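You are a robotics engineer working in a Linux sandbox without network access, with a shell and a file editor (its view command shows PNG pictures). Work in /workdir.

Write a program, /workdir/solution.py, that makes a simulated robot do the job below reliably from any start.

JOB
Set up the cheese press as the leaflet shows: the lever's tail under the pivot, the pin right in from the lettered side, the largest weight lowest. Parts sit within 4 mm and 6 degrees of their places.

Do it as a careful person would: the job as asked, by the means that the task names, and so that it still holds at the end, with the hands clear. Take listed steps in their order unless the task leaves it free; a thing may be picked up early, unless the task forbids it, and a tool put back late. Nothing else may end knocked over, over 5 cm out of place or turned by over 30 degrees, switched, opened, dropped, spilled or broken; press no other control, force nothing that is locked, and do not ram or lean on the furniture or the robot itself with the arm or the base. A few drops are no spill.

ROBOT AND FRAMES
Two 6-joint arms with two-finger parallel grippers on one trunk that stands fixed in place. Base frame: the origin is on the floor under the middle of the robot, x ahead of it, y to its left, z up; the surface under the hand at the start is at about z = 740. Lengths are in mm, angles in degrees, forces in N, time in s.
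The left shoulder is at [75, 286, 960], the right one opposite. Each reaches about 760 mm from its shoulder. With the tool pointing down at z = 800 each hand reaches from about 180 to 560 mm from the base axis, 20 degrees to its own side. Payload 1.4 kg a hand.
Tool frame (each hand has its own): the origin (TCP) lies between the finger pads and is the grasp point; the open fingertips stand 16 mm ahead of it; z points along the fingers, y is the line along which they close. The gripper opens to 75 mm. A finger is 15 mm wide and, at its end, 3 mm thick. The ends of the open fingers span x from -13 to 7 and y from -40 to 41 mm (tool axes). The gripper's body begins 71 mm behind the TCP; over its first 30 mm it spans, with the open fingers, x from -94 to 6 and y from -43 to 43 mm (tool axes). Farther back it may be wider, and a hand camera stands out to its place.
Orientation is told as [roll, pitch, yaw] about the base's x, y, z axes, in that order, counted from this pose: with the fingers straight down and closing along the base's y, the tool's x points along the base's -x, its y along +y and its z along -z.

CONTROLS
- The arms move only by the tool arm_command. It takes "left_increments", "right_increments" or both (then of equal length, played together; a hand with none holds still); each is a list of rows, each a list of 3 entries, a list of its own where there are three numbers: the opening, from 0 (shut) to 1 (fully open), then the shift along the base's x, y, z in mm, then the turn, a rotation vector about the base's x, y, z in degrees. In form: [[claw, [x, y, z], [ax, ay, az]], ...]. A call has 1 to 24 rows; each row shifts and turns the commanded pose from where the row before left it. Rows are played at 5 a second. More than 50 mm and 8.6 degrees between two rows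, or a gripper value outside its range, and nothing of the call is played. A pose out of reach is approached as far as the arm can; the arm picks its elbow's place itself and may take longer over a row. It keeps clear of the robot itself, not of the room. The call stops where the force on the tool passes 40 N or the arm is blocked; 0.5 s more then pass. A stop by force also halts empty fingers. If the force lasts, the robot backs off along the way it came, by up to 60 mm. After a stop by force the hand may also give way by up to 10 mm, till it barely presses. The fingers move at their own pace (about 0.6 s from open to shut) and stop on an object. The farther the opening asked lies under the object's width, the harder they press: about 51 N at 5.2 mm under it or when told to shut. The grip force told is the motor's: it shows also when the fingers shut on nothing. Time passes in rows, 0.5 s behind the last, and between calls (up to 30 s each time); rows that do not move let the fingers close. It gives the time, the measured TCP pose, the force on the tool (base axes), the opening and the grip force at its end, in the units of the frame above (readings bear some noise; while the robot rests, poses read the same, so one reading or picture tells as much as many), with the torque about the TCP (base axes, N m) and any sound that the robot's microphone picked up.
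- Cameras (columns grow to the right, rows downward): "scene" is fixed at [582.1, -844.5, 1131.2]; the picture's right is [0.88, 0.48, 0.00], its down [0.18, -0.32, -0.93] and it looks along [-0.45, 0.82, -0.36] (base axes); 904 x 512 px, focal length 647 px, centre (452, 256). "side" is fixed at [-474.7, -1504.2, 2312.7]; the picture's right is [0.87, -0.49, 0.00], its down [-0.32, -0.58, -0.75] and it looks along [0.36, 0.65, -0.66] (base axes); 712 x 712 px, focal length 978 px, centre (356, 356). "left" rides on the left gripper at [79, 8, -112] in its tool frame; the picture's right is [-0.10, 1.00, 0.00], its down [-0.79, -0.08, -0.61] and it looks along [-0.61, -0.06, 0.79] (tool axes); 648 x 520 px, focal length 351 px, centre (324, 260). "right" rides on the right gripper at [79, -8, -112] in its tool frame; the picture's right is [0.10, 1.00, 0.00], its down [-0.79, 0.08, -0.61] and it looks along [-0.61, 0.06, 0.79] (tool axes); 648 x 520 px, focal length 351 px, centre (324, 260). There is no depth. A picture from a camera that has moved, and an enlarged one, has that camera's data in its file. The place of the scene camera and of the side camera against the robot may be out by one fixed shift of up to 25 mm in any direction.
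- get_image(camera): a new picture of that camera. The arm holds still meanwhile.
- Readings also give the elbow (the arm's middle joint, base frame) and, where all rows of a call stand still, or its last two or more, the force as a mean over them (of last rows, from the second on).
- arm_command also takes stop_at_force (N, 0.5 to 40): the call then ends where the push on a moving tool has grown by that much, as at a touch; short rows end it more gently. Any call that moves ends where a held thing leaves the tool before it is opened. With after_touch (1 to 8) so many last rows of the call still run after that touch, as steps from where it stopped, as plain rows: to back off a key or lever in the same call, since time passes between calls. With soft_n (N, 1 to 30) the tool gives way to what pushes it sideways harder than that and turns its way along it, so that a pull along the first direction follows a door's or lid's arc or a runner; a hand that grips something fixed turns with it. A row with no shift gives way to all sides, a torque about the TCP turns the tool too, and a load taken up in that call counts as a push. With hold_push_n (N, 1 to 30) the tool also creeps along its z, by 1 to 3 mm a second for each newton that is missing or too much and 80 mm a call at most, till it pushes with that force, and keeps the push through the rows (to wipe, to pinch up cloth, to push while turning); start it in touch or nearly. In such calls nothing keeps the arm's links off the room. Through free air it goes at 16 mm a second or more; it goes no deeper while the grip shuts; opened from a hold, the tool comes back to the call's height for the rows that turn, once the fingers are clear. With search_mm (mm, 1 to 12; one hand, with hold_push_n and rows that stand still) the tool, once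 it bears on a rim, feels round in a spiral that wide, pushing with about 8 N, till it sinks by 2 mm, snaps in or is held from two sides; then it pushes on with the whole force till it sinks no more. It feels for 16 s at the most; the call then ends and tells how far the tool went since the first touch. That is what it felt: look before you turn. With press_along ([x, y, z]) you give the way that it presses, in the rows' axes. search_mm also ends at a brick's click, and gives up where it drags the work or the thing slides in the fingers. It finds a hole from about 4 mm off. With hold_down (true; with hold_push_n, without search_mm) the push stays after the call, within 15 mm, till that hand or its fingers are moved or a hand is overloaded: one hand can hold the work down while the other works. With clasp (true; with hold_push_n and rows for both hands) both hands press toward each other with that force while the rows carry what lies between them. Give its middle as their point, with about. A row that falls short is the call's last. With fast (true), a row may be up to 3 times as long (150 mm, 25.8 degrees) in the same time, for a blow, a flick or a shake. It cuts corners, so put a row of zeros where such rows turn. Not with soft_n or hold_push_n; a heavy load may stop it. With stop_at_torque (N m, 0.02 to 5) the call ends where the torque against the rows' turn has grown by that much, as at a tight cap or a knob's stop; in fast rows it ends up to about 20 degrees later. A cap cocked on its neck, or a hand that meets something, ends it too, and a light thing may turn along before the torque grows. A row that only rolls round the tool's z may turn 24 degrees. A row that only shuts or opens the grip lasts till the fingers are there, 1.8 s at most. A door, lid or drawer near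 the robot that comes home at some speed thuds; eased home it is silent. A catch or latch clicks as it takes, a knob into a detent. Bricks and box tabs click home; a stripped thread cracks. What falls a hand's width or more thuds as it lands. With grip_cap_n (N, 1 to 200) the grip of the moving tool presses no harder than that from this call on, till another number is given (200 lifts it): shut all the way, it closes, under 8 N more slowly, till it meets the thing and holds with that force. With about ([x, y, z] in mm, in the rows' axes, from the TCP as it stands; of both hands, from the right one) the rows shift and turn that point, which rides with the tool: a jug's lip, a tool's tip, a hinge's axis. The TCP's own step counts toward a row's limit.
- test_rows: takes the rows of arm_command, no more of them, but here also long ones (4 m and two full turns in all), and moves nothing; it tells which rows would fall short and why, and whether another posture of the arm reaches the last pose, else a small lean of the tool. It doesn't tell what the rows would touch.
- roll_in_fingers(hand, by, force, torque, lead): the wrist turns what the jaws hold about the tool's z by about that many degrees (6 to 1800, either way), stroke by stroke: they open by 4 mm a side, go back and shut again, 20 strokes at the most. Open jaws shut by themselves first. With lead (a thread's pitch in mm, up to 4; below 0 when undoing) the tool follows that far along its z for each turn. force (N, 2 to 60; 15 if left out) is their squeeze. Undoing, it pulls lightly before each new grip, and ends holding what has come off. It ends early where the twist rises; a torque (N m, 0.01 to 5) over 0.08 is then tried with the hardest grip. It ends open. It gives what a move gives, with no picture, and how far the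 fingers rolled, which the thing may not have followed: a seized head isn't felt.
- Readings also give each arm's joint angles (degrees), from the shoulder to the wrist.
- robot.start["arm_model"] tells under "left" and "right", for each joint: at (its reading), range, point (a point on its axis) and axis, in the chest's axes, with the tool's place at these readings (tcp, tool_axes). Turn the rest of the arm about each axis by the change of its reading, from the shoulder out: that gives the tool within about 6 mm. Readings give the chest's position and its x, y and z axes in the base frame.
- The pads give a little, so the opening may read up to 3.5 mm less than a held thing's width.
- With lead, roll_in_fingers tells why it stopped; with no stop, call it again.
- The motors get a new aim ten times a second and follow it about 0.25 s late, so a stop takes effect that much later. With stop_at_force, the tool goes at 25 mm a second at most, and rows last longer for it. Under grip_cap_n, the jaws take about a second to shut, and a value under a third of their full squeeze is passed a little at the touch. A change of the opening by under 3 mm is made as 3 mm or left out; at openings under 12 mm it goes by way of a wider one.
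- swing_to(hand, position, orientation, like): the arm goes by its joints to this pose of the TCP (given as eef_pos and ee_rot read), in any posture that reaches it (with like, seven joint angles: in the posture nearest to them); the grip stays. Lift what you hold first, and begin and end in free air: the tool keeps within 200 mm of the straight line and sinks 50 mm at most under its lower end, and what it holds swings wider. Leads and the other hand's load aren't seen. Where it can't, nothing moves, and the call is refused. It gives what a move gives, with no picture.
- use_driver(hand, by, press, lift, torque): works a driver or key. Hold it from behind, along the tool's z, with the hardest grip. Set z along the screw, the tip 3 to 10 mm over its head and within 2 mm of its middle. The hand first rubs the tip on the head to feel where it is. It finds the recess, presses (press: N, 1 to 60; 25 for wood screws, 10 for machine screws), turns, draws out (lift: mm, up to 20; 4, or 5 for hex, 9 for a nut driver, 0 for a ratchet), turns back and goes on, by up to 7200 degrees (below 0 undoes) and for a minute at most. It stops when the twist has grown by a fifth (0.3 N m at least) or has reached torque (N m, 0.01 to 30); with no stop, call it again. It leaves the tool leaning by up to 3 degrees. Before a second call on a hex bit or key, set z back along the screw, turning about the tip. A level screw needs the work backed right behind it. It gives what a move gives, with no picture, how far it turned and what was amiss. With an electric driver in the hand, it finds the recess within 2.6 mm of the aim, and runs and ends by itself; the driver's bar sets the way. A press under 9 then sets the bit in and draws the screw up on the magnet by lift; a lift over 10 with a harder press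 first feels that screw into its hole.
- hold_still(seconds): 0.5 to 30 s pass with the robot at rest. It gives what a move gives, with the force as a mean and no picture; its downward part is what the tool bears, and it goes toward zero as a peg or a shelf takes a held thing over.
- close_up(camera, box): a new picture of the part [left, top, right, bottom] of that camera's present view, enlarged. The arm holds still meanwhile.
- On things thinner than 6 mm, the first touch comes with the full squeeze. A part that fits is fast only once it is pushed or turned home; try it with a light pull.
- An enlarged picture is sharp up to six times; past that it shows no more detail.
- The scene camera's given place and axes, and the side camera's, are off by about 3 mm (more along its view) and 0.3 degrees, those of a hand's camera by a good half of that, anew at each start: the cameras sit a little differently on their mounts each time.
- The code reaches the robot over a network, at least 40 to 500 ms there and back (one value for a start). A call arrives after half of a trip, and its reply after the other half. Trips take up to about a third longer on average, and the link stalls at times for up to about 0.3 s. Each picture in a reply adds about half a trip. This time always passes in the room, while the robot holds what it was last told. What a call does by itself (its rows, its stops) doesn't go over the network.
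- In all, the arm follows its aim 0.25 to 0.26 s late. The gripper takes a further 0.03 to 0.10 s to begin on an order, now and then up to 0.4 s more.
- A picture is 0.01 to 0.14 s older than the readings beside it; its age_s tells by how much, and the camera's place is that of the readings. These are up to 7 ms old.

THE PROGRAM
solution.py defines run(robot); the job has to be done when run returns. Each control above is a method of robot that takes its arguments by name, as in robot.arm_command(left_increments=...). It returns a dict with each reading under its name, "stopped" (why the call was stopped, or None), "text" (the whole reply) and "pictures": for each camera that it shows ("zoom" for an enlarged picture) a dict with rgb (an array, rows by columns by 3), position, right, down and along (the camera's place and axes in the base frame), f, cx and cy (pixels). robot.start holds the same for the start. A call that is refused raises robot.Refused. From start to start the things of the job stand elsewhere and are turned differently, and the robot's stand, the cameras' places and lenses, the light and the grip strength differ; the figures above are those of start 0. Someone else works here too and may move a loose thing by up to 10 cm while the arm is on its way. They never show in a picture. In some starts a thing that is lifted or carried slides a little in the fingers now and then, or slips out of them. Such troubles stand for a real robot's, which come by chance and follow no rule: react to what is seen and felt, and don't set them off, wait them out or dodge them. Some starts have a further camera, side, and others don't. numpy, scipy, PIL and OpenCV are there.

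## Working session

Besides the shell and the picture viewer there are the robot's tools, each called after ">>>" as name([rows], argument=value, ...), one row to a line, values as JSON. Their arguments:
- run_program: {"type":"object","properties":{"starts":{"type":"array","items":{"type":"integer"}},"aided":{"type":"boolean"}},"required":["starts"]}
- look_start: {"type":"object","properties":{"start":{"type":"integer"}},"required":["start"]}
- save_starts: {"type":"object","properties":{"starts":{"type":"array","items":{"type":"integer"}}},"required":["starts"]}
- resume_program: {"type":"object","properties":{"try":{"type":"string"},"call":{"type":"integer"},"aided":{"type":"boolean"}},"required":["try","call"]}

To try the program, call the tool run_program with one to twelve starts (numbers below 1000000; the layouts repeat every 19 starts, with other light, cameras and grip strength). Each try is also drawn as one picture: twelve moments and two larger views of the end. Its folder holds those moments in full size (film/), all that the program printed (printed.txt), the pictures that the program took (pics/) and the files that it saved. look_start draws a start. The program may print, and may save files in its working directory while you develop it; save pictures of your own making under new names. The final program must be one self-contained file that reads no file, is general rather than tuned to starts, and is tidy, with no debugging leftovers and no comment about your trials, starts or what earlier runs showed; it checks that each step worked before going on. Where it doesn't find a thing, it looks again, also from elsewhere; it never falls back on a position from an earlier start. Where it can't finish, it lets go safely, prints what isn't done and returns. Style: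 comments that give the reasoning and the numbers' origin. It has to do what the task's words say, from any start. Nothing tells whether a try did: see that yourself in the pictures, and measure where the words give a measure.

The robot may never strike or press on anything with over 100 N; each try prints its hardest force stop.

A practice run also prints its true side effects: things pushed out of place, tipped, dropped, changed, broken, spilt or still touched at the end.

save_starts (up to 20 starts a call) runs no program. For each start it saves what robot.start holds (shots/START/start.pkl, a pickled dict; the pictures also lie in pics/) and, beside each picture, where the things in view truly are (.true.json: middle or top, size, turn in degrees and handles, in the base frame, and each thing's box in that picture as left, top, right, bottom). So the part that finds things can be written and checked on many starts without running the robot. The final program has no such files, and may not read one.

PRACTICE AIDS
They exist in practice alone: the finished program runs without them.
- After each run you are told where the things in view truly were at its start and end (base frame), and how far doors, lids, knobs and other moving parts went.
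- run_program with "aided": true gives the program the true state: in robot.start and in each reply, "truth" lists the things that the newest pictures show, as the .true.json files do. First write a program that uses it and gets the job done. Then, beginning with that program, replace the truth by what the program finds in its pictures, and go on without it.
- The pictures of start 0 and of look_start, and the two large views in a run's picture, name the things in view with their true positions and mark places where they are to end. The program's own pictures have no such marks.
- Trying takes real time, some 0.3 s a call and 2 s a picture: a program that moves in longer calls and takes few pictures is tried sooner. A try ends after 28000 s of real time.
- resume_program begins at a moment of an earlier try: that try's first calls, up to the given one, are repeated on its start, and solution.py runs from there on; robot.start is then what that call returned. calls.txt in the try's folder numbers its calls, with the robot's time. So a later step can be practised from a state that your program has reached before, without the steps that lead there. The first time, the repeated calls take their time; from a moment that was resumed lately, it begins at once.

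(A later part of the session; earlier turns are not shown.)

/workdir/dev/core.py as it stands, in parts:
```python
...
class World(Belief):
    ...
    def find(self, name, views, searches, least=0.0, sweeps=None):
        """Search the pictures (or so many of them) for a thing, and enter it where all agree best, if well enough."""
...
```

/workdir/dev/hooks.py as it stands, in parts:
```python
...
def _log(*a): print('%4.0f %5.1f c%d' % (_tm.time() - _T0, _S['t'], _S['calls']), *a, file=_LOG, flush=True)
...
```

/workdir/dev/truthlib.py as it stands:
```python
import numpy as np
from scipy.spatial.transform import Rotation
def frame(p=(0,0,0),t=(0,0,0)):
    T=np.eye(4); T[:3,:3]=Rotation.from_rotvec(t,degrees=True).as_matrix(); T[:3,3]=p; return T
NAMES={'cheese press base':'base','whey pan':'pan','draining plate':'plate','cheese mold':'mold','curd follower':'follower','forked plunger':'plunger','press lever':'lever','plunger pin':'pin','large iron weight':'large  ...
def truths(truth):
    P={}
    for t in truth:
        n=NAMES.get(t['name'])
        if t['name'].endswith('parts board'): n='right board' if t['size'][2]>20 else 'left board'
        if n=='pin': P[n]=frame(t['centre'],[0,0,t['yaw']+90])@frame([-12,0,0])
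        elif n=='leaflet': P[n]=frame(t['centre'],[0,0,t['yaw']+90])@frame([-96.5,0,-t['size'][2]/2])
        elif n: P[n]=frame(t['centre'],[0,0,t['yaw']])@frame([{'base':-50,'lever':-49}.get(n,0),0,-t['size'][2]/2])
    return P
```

>>> run_program(starts=[0,2,3,5,6,8,10,11], aided=true)

```text
start 0: the program ran to its end; ended at 2438 s after 937 calls; force stops 0; side effects: none; picture: runs/021_start0/film.png
truly, at the start (base frame, mm): cheese press base middle [330.0, -42.0, 832.0], turned -87.0 degrees; whey pan middle [222.0, 231.0, 759.0], turned -88.0 degrees; draining plate middle [376.0, 237.0, 760.0], turned -88.0 degrees; cheese mold middle [212.0, -296.0, 784.0], turned -31.0 degrees; curd follower middle [335.0, -305.0, 768.0], turned -90.0 degrees; forked plunger middle [420.0, -305.0, 788.0], turned -90.0 degrees; press lever middle [292.0, 349.0, 787.0], turned 2.0 degrees; plunger pin middle [207.0, -417.0, 759.0], turned -90.0 degrees; large iron weight middle [285.0, -417.0, 757.0], turned -90.0 degrees; medium iron weight middle [355.0, -417.0, 757.0], turned -90.0 degrees; small iron weight middle [459.0, -382.0, 756.0], turned 131.0 degrees; cheese press parts board middle [305.0, -355.0, 752.0], turned -90.0 degrees; cheese press parts board middle [295.0, 264.0, 749.0], turned -88.0 degrees; cheese press leaflet middle [581.0, -13.0, 873.0], turned -90.0 degrees; blue t-shirt middle [485.0, -616.0, 768.0], its own corners (two of the hem, then the upper outer ends) [[422.0, -598.0, 742.0], [451.0, -685.0, 742.0], [481.0, -712.0, 741.0], [441.0, -534.0, 741.0]], the middle of its top edge [585.0, -637.0, 742.0], 20% lying open
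truly, at the end (base frame, mm): cheese press base middle [326.0, 1.0, 832.0], turned -90.0 degrees; whey pan middle [327.0, 52.0, 771.0], turned -178.0 degrees; draining plate middle [328.0, 53.0, 776.0], turned -79.0 degrees; cheese mold middle [329.0, 54.0, 805.0], turned -156.0 degrees; curd follower middle [329.0, 55.0, 834.0], turned 139.0 degrees; forked plunger middle [330.0, 55.0, 866.0], turned 92.0 degrees; press lever middle [333.0, -49.0, 868.0], turned 92.0 degrees; plunger pin middle [207.0, -417.0, 759.0], turned -90.0 degrees; large iron weight middle [285.0, -417.0, 757.0], turned -90.0 degrees; medium iron weight middle [355.0, -417.0, 757.0], turned -90.0 degrees; small iron weight middle [459.0, -382.0, 756.0], turned 132.0 degrees; cheese press parts board middle [305.0, -355.0, 752.0], turned -90.0 degrees; cheese press parts board middle [296.0, 272.0, 749.0], turned -89.0 degrees; blue t-shirt middle [485.0, -616.0, 768.0], its own corners (two of the hem, then the upper outer ends) [[422.0, -598.0, 742.0], [451.0, -685.0, 742.0], [481.0, -712.0, 741.0], [441.0, -534.0, 741.0]], the middle of its top edge [585.0, -637.0, 742.0], 20% lying open
he plunger and bring it on
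plunger: no hand can reach the plunger and bring it on
plunger: no hand can reach the plunger and bring it on
plunger: no hand can reach the plunger and bring it on
plunger: no hand can reach the plunger and bring it on
plunger: no hand can reach the plunger and bring it on
plunger: no hand can reach the plunger and bring it on
plunger: no hand can reach the plunger and bring it on
plunger: no hand can reach the plunger and bring it on
plunger: no hand can reach the plunger and bring it on
lever: the plunger would not go to its place
plunger: no hand can reach the plunger and bring it on
plunger: no hand can reach the plunger and bring it on
plunger: no hand can reach the plunger and bring it on
plunger: no hand can reach the plunger and bring it on
plunger: no hand can reach the plunger and bring it on
plunger: no hand can reach the plunger and bring it on
plunger: no hand can reach the plunger and bring it on
plunger: no hand can reach the plunger and bring it on
plunger: no hand can reach the plunger and bring it on
plunger: no hand can reach the plunger and bring it on
lever: the plunger would not go to its place
plunger: no hand can reach the plunger and bring it on
plunger: no hand can reach the plunger and bring it on
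plunger: no hand can reach the plunger and bring it on
plunger: no hand can reach the plunger and bring it on
plunger: no hand can reach the plunger and bring it on
plunger: no hand can reach the plunger and bring it on
plunger: no hand can reach the plunger and bring it on
plunger: no hand can reach the plunger and bring it on
plunger: no hand can reach the plunger and bring it on
plunger: no hand can reach the plunger and bring it on
lever: the plunger would not go to its place
plunger: no hand can reach the plunger and bring it on
plunger: no hand can reach the plunger and bring it on
plunger: no hand can reach the plunger and bring it on
plunger: no hand can reach the plunger and bring it on
plunger: no hand can reach the plunger and bring it on
plunger: no hand can reach the plunger and bring it on
plunger: no hand can reach the plunger and bring it on
plunger: no hand can reach the plunger and bring it on
plunger: no hand can reach the plunger and bring it on
plunger: no hand can reach the plunger and bring it on
lever: the plunger would not go to its place
Giving up: the lever would not go to its place
Not done: pan, plate, mold, follower, plunger, lever, pin, large weight, medium weight, small weight

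start 2: the program ran to its end; ended at 1428 s after 490 calls; force stops 0; side effects: none; picture: runs/021_start2/film.png
truly, at the start (base frame, mm): cheese press base middle [506.0, -51.0, 832.0], turned -88.0 degrees; whey pan middle [419.0, 237.0, 759.0], turned -92.0 degrees; draining plate middle [574.0, 232.0, 760.0], turned -92.0 degrees; cheese mold middle [391.0, -301.0, 784.0], turned 35.0 degrees; curd follower middle [551.0, -282.0, 768.0], turned 108.0 degrees; forked plunger middle [650.0, -343.0, 788.0], turned -26.0 degrees; press lever middle [497.0, 350.0, 787.0], turned -2.0 degrees; plunger pin middle [407.0, -417.0, 759.0], turned -90.0 degrees; large iron weight middle [485.0, -417.0, 757.0], turned -90.0 degrees; medium iron weight middle [555.0, -417.0, 757.0], turned -90.0 degrees; small iron weight middle [644.0, -435.0, 757.0], turned 148.0 degrees; cheese press parts board middle [495.0, 265.0, 749.0], turned -92.0 degrees; cheese press parts board middle [505.0, -355.0, 752.0], turned -90.0 degrees
truly, at the end (base frame, mm): cheese press base middle [506.0, -51.0, 832.0], turned -88.0 degrees; whey pan middle [505.0, -1.0, 771.0], turned 132.0 degrees; draining plate middle [506.0, 0.0, 776.0], turned -61.0 degrees; cheese mold middle [507.0, 0.0, 805.0], turned 66.0 degrees; curd follower middle [508.0, 0.0, 834.0], turned 107.0 degrees; forked plunger middle [508.0, 0.0, 866.0], turned 91.0 degrees; press lever middle [497.0, 350.0, 787.0], turned -2.0 degrees; plunger pin middle [407.0, -417.0, 759.0], turned -90.0 degrees; large iron weight middle [485.0, -417.0, 757.0], turned -90.0 degrees; medium iron weight middle [555.0, -417.0, 757.0], turned -90.0 degrees; small iron weight middle [644.0, -435.0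, 757.0], turned 148.0 degrees; cheese press parts board middle [505.0, -355.0, 752.0], turned -90.0 degrees; cheese press parts board middle [495.0, 265.0, 749.0], turned -92.0 degrees
plate: the left arm stopped short (stopped in row 10 (left hand): the held thing left the tool; the commanded pose is now the measured one)
plunger: the plunger is not where it was
plunger: the plunger is not where it was
plunger: the plunger is not where it was
plunger: the plunger is not where it was
plunger: the plunger is not where it was
plunger: the plunger is not where it was
plunger: the plunger is not where it was
plunger: the plunger is not where it was
plunger: the plunger is not where it was
Giving up: the plunger would not go to its place
Not done: plunger, lever, pin, large weight, medium weight, small weight

start 3: the program ran to its end; ended at 1996 s after 1021 calls; force stops 0; side effects: press medium is still touched; picture: runs/021_start3/film.png
truly, at the start (base frame, mm): cheese press base middle [491.0, -71.0, 832.0], turned -5.0 degrees; whey pan middle [386.0, 211.0, 759.0], turned -57.0 degrees; draining plate middle [551.0, 215.0, 760.0], turned -90.0 degrees; cheese mold middle [403.0, -307.0, 784.0], turned -177.0 degrees; curd follower middle [535.0, -305.0, 768.0], turned -90.0 degrees; forked plunger middle [620.0, -305.0, 788.0], turned -90.0 degrees; press lever middle [471.0, 331.0, 787.0], turned 0.0 degrees; plunger pin middle [407.0, -417.0, 759.0], turned -90.0 degrees; large iron weight middle [485.0, -417.0, 757.0], turned -90.0 degrees; medium iron weight middle [555.0, -417.0, 757.0], turned -90.0 degrees; small iron weight middle [632.0, -361.0, 757.0], turned 32.0 degrees; cheese press parts board middle [471.0, 246.0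, 749.0], turned -90.0 degrees; cheese press parts board middle [505.0, -355.0, 752.0], turned -90.0 degrees
truly, at the end (base frame, mm): cheese press base middle [491.0, -71.0, 832.0], turned -5.0 degrees; whey pan middle [442.0, -66.0, 771.0], turned -123.0 degrees; draining plate middle [442.0, -65.0, 776.0], turned -150.0 degrees; cheese mold middle [442.0, -64.0, 805.0], turned -126.0 degrees; curd follower middle [441.0, -65.0, 834.0], turned 129.0 degrees; forked plunger middle [442.0, -64.0, 866.0], turned -4.0 degrees; press lever middle [491.0, -69.0, 914.0], turned -4.0 degrees; plunger pin middle [441.0, -72.0, 889.0], turned -6.0 degrees; large iron weight middle [610.0, -78.0, 908.0], turned -51.0 degrees; medium iron weight middle [612.0, -79.0, 944.0], turned -140.0 degrees; small iron weight middle [632.0, -361.0, 757.0], turned 32.0 degrees; cheese press leaflet middle [783.0, -47.0, 873.0], turned -91.0 degrees; cheese press parts board middle [505.0, -355.0, 752.0], turned -90.0 degrees; cheese press parts board middle [471.0, 246.0, 749.0], turned -90.0 degrees
plunger: no hand can reach the plunger and bring it on
plunger: no hand can reach the plunger and bring it on
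plunger: no hand can reach the plunger and bring it on
plunger: no hand can reach the plunger and bring it on
plunger: no hand can reach the plunger and bring it on
plunger: no hand can reach the plunger and bring it on
plunger: no hand can reach the plunger and bring it on
plunger: no hand can reach the plunger and bring it on
plunger: no hand can reach the plunger and bring it on
plunger: no hand can reach the plunger and bring it on
plunger: no hand can reach the plunger and bring it on
plunger: no hand can reach the plunger and bring it on
plunger: no hand can reach the plunger and bring it on
plunger: no hand can reach the plunger and bring it on
plunger: no hand can reach the plunger and bring it on
plunger: no hand can reach the plunger and bring it on
plunger: no hand can reach the plunger and bring it on
plunger: no hand can reach the plunger and bring it on
plunger: no hand can reach the plunger and bring it on
plunger: no hand can reach the plunger and bring it on
plunger: no hand can reach the plunger and bring it on
plunger: no hand can reach the plunger and bring it on
plunger: no hand can reach the plunger and bring it on
plunger: no hand can reach the plunger and bring it on
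CRASH

start 5: the program ran to its end; ended at 2004 s after 948 calls; force stops 0; side effects: none; picture: runs/021_start5/film.png
truly, at the start (base frame, mm): cheese press base middle [446.0, 40.0, 832.0], turned -1.0 degrees; whey pan middle [371.0, 383.0, 759.0], turned -93.0 degrees; draining plate middle [504.0, 275.0, 757.0], turned 174.0 degrees; cheese mold middle [325.0, -166.0, 784.0], turned -12.0 degrees; curd follower middle [485.0, -155.0, 768.0], turned -90.0 degrees; forked plunger middle [570.0, -155.0, 788.0], turned -90.0 degrees; press lever middle [451.0, 494.0, 787.0], turned -3.0 degrees; plunger pin middle [357.0, -267.0, 759.0], turned -90.0 degrees; large iron weight middle [435.0, -267.0, 757.0], turned -90.0 degrees; medium iron weight middle [505.0, -267.0, 757.0], turned -90.0 degrees; small iron weight middle [584.0, -277.0, 757.0], turned -49.0 degrees; cheese press parts board middle [455.0, -205.0, 752.0], turned -90.0 degrees; cheese press parts board middle [448.0, 409.0, 749.0], turned -93.0 degrees; blue t-shirt middle [635.0, -466.0, 768.0], its own corners (two of the hem, then the upper outer ends) [[572.0, -448.0, 742.0], [601.0, -535.0, 742.0], [631.0, -562.0, 741.0], [591.0, -383.0, 741.0]], the middle of its top edge [735.0, -487.0, 742.0], 20% lying open
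truly, at the end (base frame, mm): cheese press base middle [445.0, 40.0, 832.0], turned -1.0 degrees; whey pan middle [396.0, 43.0, 771.0], turned -97.0 degrees; draining plate middle [396.0, 43.0, 776.0], turned 130.0 degrees; cheese mold middle [396.0, 44.0, 805.0], turned 41.0 degrees; curd follower middle [397.0, 45.0, 834.0], turned -69.0 degrees; forked plunger middle [397.0, 45.0, 865.0], turned 2.0 degrees; press lever middle [448.0, 47.0, 913.0], turned 2.0 degrees; plunger pin middle [399.0, 39.0, 889.0], turned 0.0 degrees; large iron weight middle [570.0, 50.0, 907.0], turned -114.0 degrees; medium iron weight middle [570.0, 50.0, 921.0], turned -140.0 degrees; small iron weight middle [569.0, 50.0, 935.0], turned 44.0 degrees; cheese press parts board middle [448.0, 409.0, 749.0], turned -93.0 degrees; cheese press parts board middle [455.0, -205.0, 752.0], turned -90.0 degrees; blue t-shirt middle [635.0, -466.0, 768.0], its own corners (two of the hem, then the upper outer ends) [[572.0, -448.0, 742.0], [601.0, -535.0, 742.0], [631.0, -562.0, 741.0], [591.0, -383.0, 741.0]], the middle of its top edge [735.0, -487.0, 742.0], 20% lying open
hand can reach the plunger and bring it on
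lever: the plunger would not go to its place
plunger: no hand can reach the plunger and bring it on
plunger: no hand can reach the plunger and bring it on
plunger: no hand can reach the plunger and bring it on
plunger: no hand can reach the plunger and bring it on
plunger: no hand can reach the plunger and bring it on
plunger: no hand can reach the plunger and bring it on
plunger: no hand can reach the plunger and bring it on
plunger: no hand can reach the plunger and bring it on
plunger: no hand can reach the plunger and bring it on
plunger: no hand can reach the plunger and bring it on
lever: the plunger would not go to its place
plunger: no hand can reach the plunger and bring it on
plunger: no hand can reach the plunger and bring it on
plunger: no hand can reach the plunger and bring it on
plunger: no hand can reach the plunger and bring it on
plunger: no hand can reach the plunger and bring it on
plunger: no hand can reach the plunger and bring it on
plunger: no hand can reach the plunger and bring it on
plunger: no hand can reach the plunger and bring it on
plunger: no hand can reach the plunger and bring it on
plunger: no hand can reach the plunger and bring it on
lever: the plunger would not go to its place
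plunger: no hand can reach the plunger and bring it on
plunger: no hand can reach the plunger and bring it on
plunger: no hand can reach the plunger and bring it on
plunger: no hand can reach the plunger and bring it on
plunger: no hand can reach the plunger and bring it on
plunger: no hand can reach the plunger and bring it on
plunger: no hand can reach the plunger and bring it on
plunger: no hand can reach the plunger and bring it on
plunger: no hand can reach the plunger and bring it on
plunger: no hand can reach the plunger and bring it on
lever: the plunger would not go to its place
plunger: no hand can reach the plunger and bring it on
plunger: no hand can reach the plunger and bring it on
plunger: no hand can reach the plunger and bring it on
plunger: no hand can reach the plunger and bring it on
plunger: no hand can reach the plunger and bring it on
plunger: no hand can reach the plunger and bring it on
plunger: no hand can reach the plunger and bring it on
plunger: no hand can reach the plunger and bring it on
plunger: no hand can reach the plunger and bring it on
plunger: no hand can reach the plunger and bring it on
lever: the plunger would not go to its place
Not done: plate, plunger, lever

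start 6: the program ran to its end; ended at 1514 s after 774 calls; force stops 0; side effects: none; picture: runs/021_start6/film.png
truly, at the start (base frame, mm): cheese press base middle [437.0, 53.0, 832.0], turned -169.0 degrees; whey pan middle [369.0, 322.0, 759.0], turned -71.0 degrees; draining plate middle [522.0, 290.0, 760.0], turned 1.0 degrees; cheese mold middle [370.0, -210.0, 784.0], turned -90.0 degrees; curd follower middle [484.0, -188.0, 768.0], turned -111.0 degrees; forked plunger middle [570.0, -205.0, 788.0], turned -90.0 degrees; press lever middle [425.0, 454.0, 787.0], turned 5.0 degrees; plunger pin middle [357.0, -317.0, 759.0], turned -90.0 degrees; large iron weight middle [435.0, -317.0, 757.0], turned -90.0 degrees; medium iron weight middle [505.0, -317.0, 757.0], turned -90.0 degrees; small iron weight middle [594.0, -329.0, 757.0], turned -177.0 degrees; cheese press parts board middle [434.0, 369.0, 749.0], turned -85.0 degrees; cheese press parts board middle [455.0, -255.0, 752.0], turned -90.0 degrees; blue t-shirt middle [635.0, -516.0, 768.0], its own corners (two of the hem, then the upper outer ends) [[572.0, -498.0, 742.0], [601.0, -585.0, 742.0], [631.0, -612.0, 741.0], [591.0, -433.0, 741.0]], the middle of its top edge [735.0, -537.0, 742.0], 20% lying open; cheese press leaflet middle [722.0, 107.0, 873.0], turned -90.0 degrees
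truly, at the end (base frame, mm): cheese press base middle [437.0, 53.0, 832.0], turned -169.0 degrees; whey pan middle [487.0, 62.0, 771.0], turned -49.0 degrees; draining plate middle [488.0, 61.0, 776.0], turned -42.0 degrees; cheese mold middle [489.0, 61.0, 805.0], turned -61.0 degrees; curd follower middle [489.0, 61.0, 833.0], turned -26.0 degrees; forked plunger middle [488.0, 62.0, 865.0], turned -169.0 degrees; press lever middle [438.0, 53.0, 913.0], turned -169.0 degrees; plunger pin middle [486.0, 69.0, 889.0], turned -170.0 degrees; large iron weight middle [320.0, 31.0, 907.0], turned -122.0 degrees; medium iron weight middle [319.0, 31.0, 921.0], turned -19.0 degrees; small iron weight middle [319.0, 31.0, 935.0], turned -178.0 degrees; cheese press parts board middle [434.0, 369.0, 749.0], turned -85.0 degrees; cheese press parts board middle [455.0, -255.0, 752.0], turned -90.0 degrees; blue t-shirt middle [635.0, -516.0, 768.0], its own corners (two of the hem, then the upper outer ends) [[572.0, -498.0, 742.0], [601.0, -585.0, 742.0], [631.0, -612.0, 741.0], [591.0, -433.0, 741.0]], the middle of its top edge [735.0, -537.0, 742.0], 20% lying open
plunger: no hand can reach the plunger and bring it on
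plunger: no hand can reach the plunger and bring it on
plunger: no hand can reach the plunger and bring it on
plunger: no hand can reach the plunger and bring it on
plunger: no hand can reach the plunger and bring it on
plunger: no hand can reach the plunger and bring it on
plunger: no hand can reach the plunger and bring it on
plunger: no hand can reach the plunger and bring it on
plunger: no hand can reach the plunger and bring it on
plunger: no hand can reach the plunger and bring it on
plunger: no hand can reach the plunger and bring it on
plunger: no hand can reach the plunger and bring it on
plunger: no hand can reach the plunger and bring it on
plunger: no hand can reach the plunger and bring it on
plunger: no hand can reach the plunger and bring it on
plunger: no hand can reach the plunger and bring it on
plunger: no hand can reach the plunger and bring it on
plunger: no hand can reach the plunger and bring it on
plunger: no hand can reach the plunger and bring it on
plunger: no hand can reach the plunger and bring it on
The cheese press is set up.

start 8: the program did not end by itself; ended at 53 s after 24 calls; force stops 0; side effects: none; picture: runs/021_start8/film.png
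truly, at the start (base frame, mm): cheese press base middle [384.0, -50.0, 832.0], turned -90.0 degrees; whey pan middle [267.0, 232.0, 759.0], turned -85.0 degrees; draining plate middle [422.0, 245.0, 760.0], turned -85.0 degrees; cheese mold middle [238.0, -304.0, 784.0], turned -137.0 degrees; curd follower middle [385.0, -305.0, 768.0], turned -90.0 degrees; forked plunger middle [482.0, -355.0, 788.0], turned -55.0 degrees; press lever middle [332.0, 353.0, 787.0], turned 5.0 degrees; plunger pin middle [257.0, -417.0, 759.0], turned -90.0 degrees; large iron weight middle [335.0, -417.0, 757.0], turned -90.0 degrees; medium iron weight middle [405.0, -417.0, 757.0], turned -90.0 degrees; small iron weight middle [478.0, -432.0, 757.0], turned 165.0 degrees; cheese press parts board middle [355.0, -355.0, 752.0], turned -90.0 degrees; cheese press parts board middle [340.0, 268.0, 749.0], turned -85.0 degrees; blue t-shirt middle [535.0, -616.0, 768.0], its own corners (two of the hem, then the upper outer ends) [[472.0, -598.0, 742.0], [501.0, -685.0, 742.0], [531.0, -712.0, 741.0], [491.0, -534.0, 741.0]], the middle of its top edge [635.0, -637.0, 742.0], 20% lying open; cheese press leaflet middle [629.0, -38.0, 873.0], turned -93.0 degrees
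truly, at the end (base frame, mm): cheese press base middle [384.0, -50.0, 832.0], turned -90.0 degrees; whey pan middle [267.0, 232.0, 759.0], turned -85.0 degrees; draining plate middle [422.0, 245.0, 760.0], turned -85.0 degrees; cheese mold middle [238.0, -304.0, 784.0], turned -137.0 degrees; curd follower middle [385.0, -305.0, 768.0], turned -90.0 degrees; forked plunger middle [482.0, -355.0, 788.0], turned -55.0 degrees; press lever middle [332.0, 353.0, 787.0], turned 5.0 degrees; plunger pin middle [257.0, -417.0, 759.0], turned -90.0 degrees; large iron weight middle [335.0, -417.0, 757.0], turned -90.0 degrees; medium iron weight middle [405.0, -417.0, 757.0], turned -90.0 degrees; small iron weight middle [478.0, -432.0, 757.0], turned 165.0 degrees; cheese press parts board middle [355.0, -355.0, 752.0], turned -90.0 degrees; cheese press parts board middle [340.0, 268.0, 749.0], turned -85.0 degrees; blue t-shirt middle [535.0, -616.0, 768.0], its own corners (two of the hem, then the upper outer ends) [[472.0, -598.0, 742.0], [501.0, -685.0, 742.0], [531.0, -712.0, 741.0], [491.0, -534.0, 741.0]], the middle of its top edge [635.0, -637.0, 742.0], 20% lying open

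start 10: the program ran to its end; ended at 2032 s after 1104 calls; force stops 0; side effects: none; picture: runs/021_start10/film.png
truly, at the start (base frame, mm): cheese press base middle [437.0, 97.0, 832.0], turned 5.0 degrees; whey pan middle [362.0, 285.0, 759.0], turned -90.0 degrees; draining plate middle [518.0, 327.0, 760.0], turned -85.0 degrees; cheese mold middle [333.0, -193.0, 784.0], turned -60.0 degrees; curd follower middle [485.0, -205.0, 768.0], turned -90.0 degrees; forked plunger middle [570.0, -205.0, 788.0], turned -90.0 degrees; press lever middle [428.0, 435.0, 787.0], turned 5.0 degrees; plunger pin middle [357.0, -317.0, 759.0], turned -90.0 degrees; large iron weight middle [435.0, -317.0, 757.0], turned -90.0 degrees; medium iron weight middle [505.0, -317.0, 757.0], turned -90.0 degrees; small iron weight middle [595.0, -269.0, 757.0], turned 168.0 degrees; cheese press parts board middle [436.0, 351.0, 749.0], turned -85.0 degrees; cheese press parts board middle [455.0, -255.0, 752.0], turned -90.0 degrees; blue t-shirt middle [635.0, -516.0, 768.0], its own corners (two of the hem, then the upper outer ends) [[572.0, -498.0, 742.0], [601.0, -585.0, 742.0], [631.0, -612.0, 741.0], [591.0, -434.0, 741.0]], the middle of its top edge [735.0, -537.0, 742.0], 20% lying open
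truly, at the end (base frame, mm): cheese press base middle [437.0, 97.0, 832.0], turned 5.0 degrees; whey pan middle [388.0, 93.0, 771.0], turned -85.0 degrees; draining plate middle [388.0, 93.0, 776.0], turned 24.0 degrees; cheese mold middle [389.0, 94.0, 805.0], turned -20.0 degrees; curd follower middle [390.0, 93.0, 834.0], turned 21.0 degrees; forked plunger middle [390.0, 93.0, 865.0], turned 5.0 degrees; press lever middle [440.0, 97.0, 913.0], turned 5.0 degrees; plunger pin middle [391.0, 88.0, 889.0], turned 3.0 degrees; large iron weight middle [561.0, 108.0, 907.0], turned -112.0 degrees; medium iron weight middle [561.0, 108.0, 921.0], turned -127.0 degrees; small iron weight middle [562.0, 109.0, 935.0], turned 147.0 degrees; cheese press parts board middle [436.0, 350.0, 749.0], turned -85.0 degrees; cheese press parts board middle [455.0, -255.0, 752.0], turned -90.0 degrees
plunger: no hand can reach the plunger and bring it on
plunger: no hand can reach the plunger and bring it on
plunger: no hand can reach the plunger and bring it on
plunger: no hand can reach the plunger and bring it on
plunger: no hand can reach the plunger and bring it on
plunger: no hand can reach the plunger and bring it on
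plunger: no hand can reach the plunger and bring it on
plunger: no hand can reach the plunger and bring it on
plunger: no hand can reach the plunger and bring it on
plunger: no hand can reach the plunger and bring it on
plunger: no hand can reach the plunger and bring it on
plunger: no hand can reach the plunger and bring it on
plunger: no hand can reach the plunger and bring it on
plunger: no hand can reach the plunger and bring it on
plunger: no hand can reach the plunger and bring it on
plunger: no hand can reach the plunger and bring it on
plunger: no hand can reach the plunger and bring it on
plunger: no hand can reach the plunger and bring it on
plunger: no hand can reach the plunger and bring it on
small weight: no hand can reach the small weight and bring it on
small weight: the small weight is not where it was left
Not done: plunger

start 11: the program ran to its end; ended at 1364 s after 650 calls; force stops 1, the hardest at 60 N; side effects: none; picture: runs/021_start11/film.png
truly, at the start (base frame, mm): cheese press base middle [385.0, -99.0, 832.0], turned -178.0 degrees; whey pan middle [300.0, 162.0, 759.0], turned -18.0 degrees; draining plate middle [457.0, 193.0, 760.0], turned -91.0 degrees; cheese mold middle [296.0, -289.0, 784.0], turned 139.0 degrees; curd follower middle [435.0, -305.0, 768.0], turned -90.0 degrees; forked plunger middle [545.0, -354.0, 788.0], turned 57.0 degrees; press lever middle [377.0, 309.0, 787.0], turned -1.0 degrees; plunger pin middle [307.0, -417.0, 759.0], turned -90.0 degrees; large iron weight middle [385.0, -417.0, 757.0], turned -90.0 degrees; medium iron weight middle [455.0, -417.0, 757.0], turned -90.0 degrees; small iron weight middle [548.0, -417.0, 757.0], turned -93.0 degrees; cheese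 press parts board middle [377.0, 224.0, 749.0], turned -91.0 degrees; cheese press parts board middle [405.0, -355.0, 752.0], turned -90.0 degrees; blue t-shirt middle [585.0, -616.0, 768.0], its own corners (two of the hem, then the upper outer ends) [[522.0, -598.0, 742.0], [551.0, -685.0, 742.0], [581.0, -712.0, 741.0], [541.0, -534.0, 741.0]], the middle of its top edge [685.0, -637.0, 742.0], 20% lying open
truly, at the end (base frame, mm): cheese press base middle [399.0, -308.0, 850.0], turned -179.0 degrees; whey pan middle [453.0, -309.0, 792.0], turned -87.0 degrees; draining plate middle [452.0, -307.0, 797.0], turned -151.0 degrees; cheese mold middle [450.0, -306.0, 826.0], turned -161.0 degrees; curd follower middle [448.0, -306.0, 854.0], turned 110.0 degrees; forked plunger middle [358.0, -361.0, 792.0], turned 160.0 degrees; press lever middle [266.0, -367.0, 810.0], turned 39.0 degrees; plunger pin middle [305.0, -473.0, 759.0], turned -78.0 degrees; large iron weight middle [382.0, -457.0, 757.0], turned -78.0 degrees; medium iron weight middle [450.0, -442.0, 757.0], turned -78.0 degrees; small iron weight middle [541.0, -423.0, 757.0], turned -81.0 degrees; cheese press parts board middle [388.0, -393.0, 752.0], turned -78.0 degrees; cheese press parts board middle [377.0, 224.0, 749.0], turned -91.0 degrees; blue t-shirt middle [585.0, -616.0, 768.0], its own corners (two of the hem, then the upper outer ends) [[522.0, -598.0, 742.0], [551.0, -685.0, 742.0], [581.0, -712.0, 741.0], [541.0, -534.0, 741.0]], the middle of its top edge [685.0, -637.0, 742.0], 20% lying open
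plunger: the plunger does not go in
plunger: the right arm stopped short (stopped in row 6 (right hand): the force on the tool passed its limit at 60 N (the readings are from after the stop); the commanded pose is now the measured one)
plunger: the right arm has no clear way
plunger: the right arm has no clear way
plunger: the right arm has no clear way
plunger: the right arm has no clear way
plunger: the right arm has no clear way
plunger: the right arm has no clear way
plunger: the right arm has no clear way
plunger: the right arm has no clear way
pin: the plunger would not go to its place
pin: the right arm has no clear way
pin: the right arm has no clear way
pin: the right arm has no clear way
pin: the right arm has no clear way
pin: the right arm has no clear way
pin: the right arm has no clear way
pin: the right arm has no clear way
pin: the right arm has no clear way
pin: the right arm has no clear way
Giving up: the pin would not go to its place
Clearing the hands: the right arm has no clear way
Clearing the hands: the right arm has no clear way
Not done: mold, follower, plunger, lever, pin, large weight, medium weight, small weight
```

```bash
cd /workdir; cat >> dev/hooks.py <<'E'
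_print = print
def print(*a, **k):
    if k: return _print(*a, **k)
    _log('PRINT', *a)
    if str(a[0]).startswith(('Not done', 'The cheese', 'CRASH', '[')): _print(*a)
E
cat > dev/sm.py <<'E'
import sys,re,glob
for d in sorted(glob.glob(f'/workdir/runs/{sys.argv[1]}*')):
    if len(sys.argv)>2 and d.split('start')[-1] not in sys.argv[2:]: continue
    out=[]; l=''; last=''; rep=0
    for l in open(d+'/log.txt'):
        c=l.split()[2] if len(l.split())>2 else ''
        if '== bring' in l or '== push' in l: out.append('\n  '+c+' '+('*' if 'push' in l else '')+l.split('==')[1].split()[1][:5]+' ')
        elif ' step ' in l: out.append(l.split(' step ')[1][0])
        elif 'PLAN' in l and ' down ' in l: out.append('v')
        elif 'HOME' in l: out.append(' H'+re.sub(r' +',' ',l[l.find('true')+4:l.find('est-true')].strip()).replace('[ ','['))
        elif 'FAIL in' in l and any('FAIL in '+k in l for k in ('take','bring','locate','back_off','push_on')):
            m=l.split('FAIL in')[1].strip()[:60]
            if m!=last: out.append('\n  ! '+c+' '+m)
            last=m
        elif 'CRASH' in l and 'PRINT' not in l: out.append('\n   CRASH')
    s=re.sub(r'(.)\1{3,}',lambda m:f'{m.group(1)}{len(m.group(0))}' if m.group(1) in 'fTb' else m.group(0),''.join(out))
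    print(d.split('/')[-1],s,'\n  ',l.strip()[:40])
E
python3 dev/sm.py 021 3 5 6 10 11 | cut -c1-170; tail -3 runs/021_start8/log.txt | cut -c1-200; cat runs/021_start8/printed.txt | tail -3
```

```text
021_start10 
  c33 pan f7TT H[0.8 -0.7 22. ]
  c73 plate f4TT H[1.7 -1.8 26. ]
  c109 mold f5T4 H[-0.1 1.4 31. ]
  c146 follo fffT4 H[-0.2 0.4 76. ]
  c180 plung f4T6 H[0. 2.4 88. ]
  c233 lever f4Tf5TTTffT4fffT H[2. -0.1 137. ]
  c328 pin fffT9
  ! c376 take no hand can reach the plunger and bring it on H[1.2 4.3 88. ] H[1.2 4.3 88. ]
  c413 *lever bbfTT
  c442 *lever bbfTT
  c473 *lever bbfTT
  c502 *lever bbfTT
  c531 *lever bbbfTT
  c563 *lever bbbf5TT H[3.1 -0. 137. ]
  c611 *pin bbT6 H[3. 2.1 88. ] H[3. 2.1 88. ]
  c680 *lever bbf5TT H[2.1 0.9 137. ]
  c725 *pin bbT5 H[1. -16.8 149. ]
  c761 *lever bbfTT
  c793 *lever bfT
  c816 *lever bbf5TT H[3. -0.2 137. ]
  c862 large f4T7 H[173.7 2.2 161. ]
  c918 *pin bbT5
  c953 *pin bbTTT H[2.9 -17.9 149. ]
  c989 mediu fffT6 H[174.4 -0.8 174. ]
  ! c1029 take no hand can reach the small weight and bring it on
  ! c1032 back_off the small weight is not where it was left
  c1067 small f4TTT H[175.6 1.1 188. ] 
   4801 2031.9 c1104 END
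021_start11 
  c35 pan f5TT H[-0.1 -1.3 22. ]
  c72 plate f4TT H[0.9 -1.3 26. ]
  c102 mold f4T4 H[-1.1 -2.2 31. ]
  c140 follo fffT4 H[-0. -0.3 76. ]
  c178 plung f4T4 H[-1.1 -1.2 88. ]v
  c227 lever vfT
  c255 lever f4Tbf6TbbfffTbffTTTfffT4f5T H[1. -0.9 137. ]
  c397 *plung bbT5b5f10T5b5f6TTbf9Tbbf5b4fff
  ! c603 push_on the plunger does not go inb
  c608 plung v
  ! c610 bring the right arm stopped short (stopped in row 6 (right h
  c612 plung 
  ! c612 bring the right arm has no clear way
  c614 plung v
  c616 plung v
  c618 plung v
  c620 plung v
  c622 plung v
  c624 plung v
  c626 plung v
  c628 plung 
  c630 plung 
  c632 plung v
  c634 plung v
  c636 plung v
  c638 plung v
  c640 plung v
  c642 plung v
  c644 plung v
  c646 plung v
  c646 plung v 
   3738 1363.4 c650 END
021_start3 
  c36 pan f4TT H[0.8 -0.3 22. ]
  c69 plate f4TT H[1.7 0.8 26. ]
  c104 mold f4T6 H[-0.4 2.6 31. ]
  c144 follo f5T4 H[0.7 1.7 76. ]
  c182 plung f9T4 H[0.7 1.7 88. ]v
  c242 lever vfT
  c271 lever fffTbfffTbf4TbbffTTTfffT5fffTT H[1.9 1.1 137. ]
  c406 pin f4T9
  ! c457 take no hand can reach the plunger and bring it on H[1.4 4.8 88. ] H[1.4 4.8 88. ]
  c513 *lever bbbffTT H[2.6 2.9 88. ]
  c563 *lever bbffTT H[2.7 1.9 88. ]
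  c610 *lever bbffTT H[2.9 1.2 137. ]
  c646 *pin bbTT H[1.4 -17.2 150. ]
  c677 large f4T8 H[176.2 3. 161. ]
  c733 *lever bbbf5T
  c776 *lever bbbffTT
  c814 *lever bbbfTT
  c848 *lever bbbffTTT
  c886 *lever bbbfTT
  c918 *lever bbbf5TT
  c965 *lever bbfTT H[0.8 1.1 137. ]
  c998 mediu fffT
   CRASH 
   5005 1994.1 c1021 END
021_start5 
  c36 pan fffTT H[-0. 0.1 22. ]
  c64 plate fffTT H[0. -1.9 26. ]
  c94 mold f7T4 H[1. 1.1 31. ]
  c135 follo f4T5 H[-0. 0.1 76. ]
  c174 plung f7T4
  c228 *plung bbTTT H[1. -0.9 88. ]
  c263 lever fffTfffT4fffT4ffTTT H[2. -1. 137.]
  c360 pin fffT9
  ! c408 take no hand can reach the plunger and bring it on H[0.9 4.1 88. ] H[0.9 4.1 88. ]
  c468 *lever b4
  ! c484 push_on the lever sticks
  ! c487 take no hand can reach the plunger and bring it on
  c644 *lever bbbf5TT
  c688 *lever bbbfTT H[3. 0. 138.]
  c726 *pin bbT8
  c770 *pin bT7 H[4.2 -12.8 150. ]
  c810 large f4T7 H[174.8 13.2 161. ]
  c866 mediu fffT5 H[174.8 12.2 174. ]
  c915 small fffTTT H[173.8 12.2 188. ] 
   4518 2002.9 c948 END
021_start6 
  c34 pan f7TT H[-1. -0.3 22. ]
  c70 plate f4TT H[0.2 0.5 26. ]
  c103 mold f6TTT H[-1.8 0.9 31. ]
  c143 follo fffT5 H[-2. -0.1 76. ]
  c179 plung f6T4 H[0.2 0.5 88. ]v
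  c234 lever vfT
  c262 lever f4TTTffT4fffTT H[-0.2 0.1 137. ]v
  c345 pin vfT
  c372 pin fffT9
  ! c421 take no hand can reach the plunger and bring it on H[-1. 4.8 88. ] H[-1. 4.8 88. ]
  c479 *lever bffT H[-1.4 2.9 88. ]
  c519 *lever bfTT H[-0.2 -0.8 137. ]
  c548 *pin bbT6 H[-1. -13.3 150. ]
  c589 *lever bfT
  c613 *lever bfT H[1.2 1. 137. ]
  c639 large fffT6 H[169.4 1.2 161. ]
  c688 mediu f4T5 H[170. -0.9 174. ]
  c741 small fffTTT H[170. -0.9 188. ] 
   3552 1513.7 c774 END
 107  52.6 c24 find left board True (array([336.2, 269.8, 740. ]), 'tilt 0') [340. 268. 740.]
 126  52.6 c24 find large weight True (array([ 333.7, -417.7,  750.5]), 'tilt 1') [ 335. -417.  750.]
 130  52.6 c24 find medium weight True (array([ 403.4, -417.7,  750.1]), 'tilt 0') [ 405. -417.  750.]
```

```bash
cd /workdir; cat > dev/lg.py <<'E'
"""lg.py RUN_startN c0 c1 [all]: compact log"""
import sys,re
prev=''
for l in open(f'/workdir/runs/{sys.argv[1]}/log.txt'):
    w=l.split()
    if len(w)<4 or not re.fullmatch(r'c\d+',w[2]): continue
    if not int(sys.argv[2])<=int(w[2][1:])<=int(sys.argv[3]): continue
    if len(sys.argv)<5 and ('look#' in l or 'zoom#' in l or 'PRINT' in l): continue
    s=' '.join(w[3:]).replace('[ ','[').replace(' ]',']').replace('est-true','e').replace('step ','').replace('. ',' ').replace('.]',']')
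    s=re.sub(r' was \[[^]]*\]','',s)
    if s!=prev and 'FAIL in' not in s or 'FAIL in take' in s and s!=prev and '== take' not in prev: print(w[2],s[:165])
    prev=s
E
python3 dev/lg.py 021_start10 335 376 | uniq -f1 | head -24; echo; python3 dev/lg.py 021_start6 380 421 | head -18; echo;  python3 dev/lg.py 021_start6 545 580 | head -16
```

```text
c337 f miss [0.1 -0.3 -0.7 0.2 -0.2 -0.9] ex -1.5 lead [0.2 0.1 -1.1] true [2.1 -69 151] e [-0.7 0.2 -0.1] F [-0.1, 0.1, 0.5]
c340 f miss [-0.6 -0.5 -0.4 -0 0.1 -0.7] ex -1.6 lead [0.5 -0.5 -0.2] true [1.6 -63 150] e [-0.7 -0.2 0.4] F [-5.5, -4.6, -1.2]
c341 glanced true [1.6 -63 150] e [-0.8 -0.6 0.8]
c344 f miss [0.8 -0.5 -0.1 -0.1 0.2 -0.4] ex -0.7 lead [0.3 0.8 0.1] true [0.8 -60.9 149] e [-0.1 -0.2 1.2] F [-5.1, -5.1, -0.4]
c347 T miss [-1.4 0.5 -0.7 -0 0.7 -0.3] ex -1.8 lead [-0.6 -1.4 -0.7] true [2.7 -50 150] e [-0.9 -0.4 0.6] F [-5.1, -5.4, -1.0]
c350 T miss [-1.6 -0.4 -0.8 0.1 0.7 0] ex -1.8 lead [0.1 -3 -1.2] true [1.1 -42.9 150] e [-0.5 0 0.6] F [-5.7, -5.8, -2.2]
c353 T miss [1.1 -0.6 -0.2 0 0.7 -0.2] ex -1.3 lead [0.5 -1.9 -1.2] true [0.6 -37.8 150] e [-0.4 -0.4 -0.1] F [-4.8, -4.5, -1.7]
c356 T miss [-1.5 -0.7 -1.2 -0.1 0.5 -0.1] ex -2.0 lead [1.2 -3.3 -2.3] true [0.4 -27.7 150] e [-0.3 -0.7 0.9] F [-4.4, -6.2, -1.4]
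c359 T miss [3 0.2 0.1 0.1 -0.8 0.1] ex 0.4 lead [0.5 -0.3 -1.9] true [1.5 -17.8 149] e [-0.7 0.1 1.8] F [-4.7, -7.3, -0.5]
c362 T miss [5.1 0.9 0.1 0.3 -0.1 1.7] ex 2.5 lead [-0.4 2 -1.8] true [1.6 -16.8 149] e [-0.8 -0.3 1.6] F [-4.4, -7.0, -0.2]
c365 T miss [4.2 0.8 0.2 0 -0.5 0.7] ex 1.6 lead [-1.1 3.2 -1.6] true [2.1 -15.8 149] e [-0.7 0.4 1.7] F [-5.4, -7.9, 0.8]
c368 T miss [5.3 0.4 -0.1 -0.1 -0.5 0.7] ex 2.7 lead [-1.6 5.5 -1.8] true [2.4 -14.8 150] e [-0.7 0 1] F [-5.7, -8.6, 1.7]
c371 T miss [5.2 0.1 -0.2 -0 -0.6 0.3] ex 2.6 lead [-1.9 7.7 -1.9] true [3.7 -13.8 150] e [-1.7 -0 1.1] F [-5.1, -8.7, 1.7]
c373 grip 32.8 -> 32.3
c373 LEFT pin true [3 -16.9 149] e [-0.1 1.5 2.6]
c376 glanced true [3 -16.9 149] e [-0.1 0.6 0.3]
c376 fault pin 1.95 [-4.5 -0.1 0.1] [0.1 -1.7 0.9]
c376 fault plunger 1.83 [-0.1 5.4 -0.8] [-0.5 0.4 4.1]
c376 == take plunger
c376 FAIL in take no hand can reach the plunger and bring it on

c382 f miss [2.1 -1.2 0.3 0.2 0 0.3] ex -0.9 lead [-1.1 -2.3 0.7] true [-2.3 -70.1 149] e [0.2 -1.6 1.1] F [0.7, 0.6, 1.4]
c385 f miss [0.6 1.3 0.3 0.6 0.4 0.4] ex -0.8 lead [1.8 -0.3 0.2] true [0.1 -63.5 149] e [0.5 -1.8 0.9] F [-4.8, 1.4, -1.3]
c386 glanced true [0.1 -63.5 149] e [0.4 -0.8 0.2]
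c389 f miss [-1.5 1.2 -0.9 0.4 0.7 0.5] ex 0.0 lead [0.5 1.6 -1.1] true [0 -58.4 150] e [0.2 -1.4 0.7] F [-1.9, 0.6, 0.0]
c392 T miss [0.5 0.3 -0.9 0.1 0.8 -0.1] ex -1.6 lead [0.1 -0.5 -0.7] true [-0.6 -52.1 150] e [0.8 -1.1 0.7] F [-6.0, 2.2, -0.9]
c395 T miss [-0.1 -0.9 -1.5 -0.5 0.7 0.1] ex -1.6 lead [-0.9 -0.5 -1.9] true [-2 -43.7 150] e [0.6 -1.7 1.5] F [-6.8, 1.9, -2.4]
c398 T miss [0.2 -0.2 -0.9 -0.3 0.6 0.2] ex -1.8 lead [-0.9 -0.8 -2.4] true [-0.3 -35.8 150] e [0 -1.6 1.2] F [-5.6, 2.9, -1.0]
c401 T miss [-0.4 -1.1 -1 -0.3 0.3 -0.1] ex -2.1 lead [-1.9 -0.5 -3.1] true [-0.9 -28.6 150] e [0.1 -1.3 1.2] F [-6.2, 2.9, -1.2]
c404 T miss [1.7 -0.5 -0.4 -0.4 -0.1 -0.3] ex -0.9 lead [-1.8 -2.2 -3.2] true [-0.2 -14.4 149] e [-0.1 -2.1 2] F [-6.4, 4.8, 0.6]
c407 T miss [3.2 -0.2 -0.4 -0.1 0.1 0.1] ex 0.6 lead [-1.6 -4.3 -3.5] true [0.2 -13.4 149] e [-0.1 -2.2 2] F [0.8, 3.2, 5.3]
c410 T miss [3.6 -0.5 -0.3 0 -0.4 -0.1] ex 1.0 lead [-1.6 -6.6 -3.7] true [0.4 -13.4 150] e [-0.1 -1.5 1.3] F [3.2, 3.4, 7.8]
c413 T miss [3.9 -0.7 -0.2 -0.2 -0.5 -0.1] ex 1.3 lead [-1.6 -9.1 -3.8] true [0.6 -12.5 150] e [-0.3 -1.9 1.2] F [-7.8, 7.7, 4.4]
c416 T miss [4.2 -0.5 -0.4 -0.2 -0.4 0.1] ex 1.6 lead [-1.3 -11.8 -4.2] true [0.8 -12.4 150] e [-0.4 -1.6 1.3] F [-6.6, 8.8, 6.1]
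c418 grip 32.8 -> 32.3
c418 LEFT pin true [-0.4 -14.4 149] e [-1.2 -2.8 3.4]
c421 glanced true [-0.4 -14.4 149] e [0.8 -3.1 1.7]
c421 fault pin 2.01 [-4.6 0.6 0.9] [4 -0.8 0.7]
c421 fault plunger 1.63 [-1.4 4.3 -0.6] [0.3 0.3 0.7]

c548 grip 0 -> 19.4
c548 == push pin 8
c550 retreat 8 7
c553 b miss [-4.1 0.1 -1.6 0.2 3.5 -0] ex 1.0 lead [-0.3 4.1 -1.6] true [-1.5 -24.4 149] e [0.9 -2.1 0.4] F [4.2, -2.4, 0.3]
c556 b miss [2.3 0.1 -0.5 -0.1 1.1 -0.7] ex -0.1 lead [0.2 1.8 -1.5] true [-0.7 -31.7 149] e [0.6 -1.8 0.8] F [-1.4, 0.1, -2.4]
c559 T miss [2.9 -0.4 -1.7 -0.5 -0.1 -0.2] ex 0.5 lead [0.5 -2.9 -1.6] true [-0.5 -31.7 151] e [0.3 -2.2 1.1] F [-6.6, 2.2, -0.8]
c562 T miss [2.3 -0.1 -0.8 -0.7 -0.1 -0.1] ex -0.1 lead [1 -5 -1.9] true [-1.3 -30.5 150] e [1.1 -2.5 1.3] F [-5.1, 2.0, -0.1]
c565 T miss [0.8 -0.5 -0.4 -0.3 -0.2 0] ex -1.8 lead [0.7 -5.8 -2.1] true [-1.2 -14.2 149] e [0.6 -2.4 2.1] F [-6.3, 3.1, -1.0]
c568 T miss [1.2 0.1 -0.4 -0.3 0 0.5] ex -1.4 lead [1.2 -6.9 -2.3] true [-1 -13.3 149] e [0.6 -2 2.1] F [-5.6, 4.5, -0.2]
c571 T miss [1.4 0.2 -0.1 0.3 -0.4 0.4] ex -1.2 lead [1.5 -8.2 -2.2] true [-0.6 -12.3 149] e [0.7 -1.7 2.1] F [-7.2, 5.1, 1.8]
c574 T miss [1.8 0.2 -0.1 -0.1 0.8 0.4] ex -0.8 lead [2.1 -9.9 -2.3] true [-0.2 -11.3 149] e [0.5 -1.7 1.3] F [2.2, 2.4, 5.9]
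c576 grip 32.8 -> 32.3
c576 LEFT pin true [-1 -13.3 150] e [-0.2 -3.3 0.8]
c579 glanced true [-1 -13.3 150] e [0.7 -2 0.2]
c579 fault pin 1.04 [-2.3 0.5 1] [15.6 -1.8 0]
c579 HOME pin true [-1 -13.3 150] e [0.7 -2 0.2] turn [13.6 11.4 92]
```

```bash
cd /workdir/dev; grep "PLAN pin" ../runs/021_start{3,5,6,10}/log.txt | cut -c1-130 | head -24; grep -h "c35[69] \|c371 \|c37[56] " ../runs/021_start10/log.txt | grep "#" | cut -c1-40;  grep -h "c416 \|c42[01] " ../runs/021_start6/log.txt | grep "#" | cut -c1-40
```

```text
../runs/021_start3/log.txt:2125 772.9 c395 PLAN pin right cost 0.7 home pad [-12.    0.    3.5] lean 30
../runs/021_start3/log.txt:2163 799.6 c406 PLAN pin right cost 0.2 home pad [-11.4   0.    2.2] lean 31
../runs/021_start3/log.txt:3061 1260.6 c635 PLAN pin right cost 0.9 home pad [-12.    0.    3.5] lean 30
../runs/021_start5/log.txt:2060 734.7 c348 PLAN pin right cost 0.6 home pad [-9.  0.  3.] lean 22
../runs/021_start5/log.txt:2102 769.0 c360 PLAN pin right cost 0.6 home pad [-9.   0.1  2.5] lean 23
../runs/021_start5/log.txt:3465 1512.3 c713 PLAN pin right cost 0.4 home pad [-9.   0.   2.2] lean 12
../runs/021_start5/log.txt:3737 1625.3 c763 PLAN pin right cost 2.3 home pad [-9.   0.   3.9] lean 55
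../runs/021_start6/log.txt:1804 623.8 c330 PLAN pin right cost 7.7 down [ 344.8 -199.9  759. ] pad [-9.   0.   0.8] lean -0
../runs/021_start6/log.txt:1879 675.6 c345 PLAN pin right cost 7.9 down [ 344.8 -199.9  759. ] pad [-8.9  0.   1.5] lean -0
../runs/021_start6/log.txt:1938 713.3 c358 PLAN pin left cost 0.7 home pad [-9.   0.   3.5] lean 30
../runs/021_start6/log.txt:1986 750.3 c372 PLAN pin left cost 0.3 home pad [-8.3  0.   3. ] lean 30
../runs/021_start6/log.txt:2635 1068.1 c538 PLAN pin left cost 1.5 home pad [-12.    0.    3.5] lean 30
../runs/021_start10/log.txt:1732 565.0 c316 PLAN pin right cost 1.1 home pad [-9.  0.  3.] lean 22
../runs/021_start10/log.txt:1771 592.6 c328 PLAN pin right cost 0.6 home pad [-9.1  0.1  2.2] lean 23
../runs/021_start10/log.txt:2895 1088.0 c600 PLAN pin left cost 0.1 home pad [-9.   0.   2.2] lean 12
../runs/021_start10/log.txt:3322 1292.2 c714 PLAN pin left cost 0.5 home pad [-12.    0.    0.8] lean -0
../runs/021_start10/log.txt:4052 1618.4 c908 PLAN pin left cost 0.1 home pad [-9.   0.   2.2] lean 12
../runs/021_start10/log.txt:4222 1694.5 c946 PLAN pin left cost 0.3 home pad [-12.    0.    0.8] lean -0
1892 643.4 c356 zoom#191 r pin:0.85 plun
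1905 647.7 c359 zoom#193 r plung:0.65 pi
1966 663.9 c371 zoom#201 r plung:0.71 pi
1984 675.3 c375 look#202 r base:0.66 mol
1987 675.3 c376 zoom#203 s base:0.73 mol
2189 827.0 c416 zoom#217 l plung:0.66 pi
2207 838.7 c420 look#218 l base:0.66 mol
2209 838.7 c421 zoom#219 s base:0.57 plu
```

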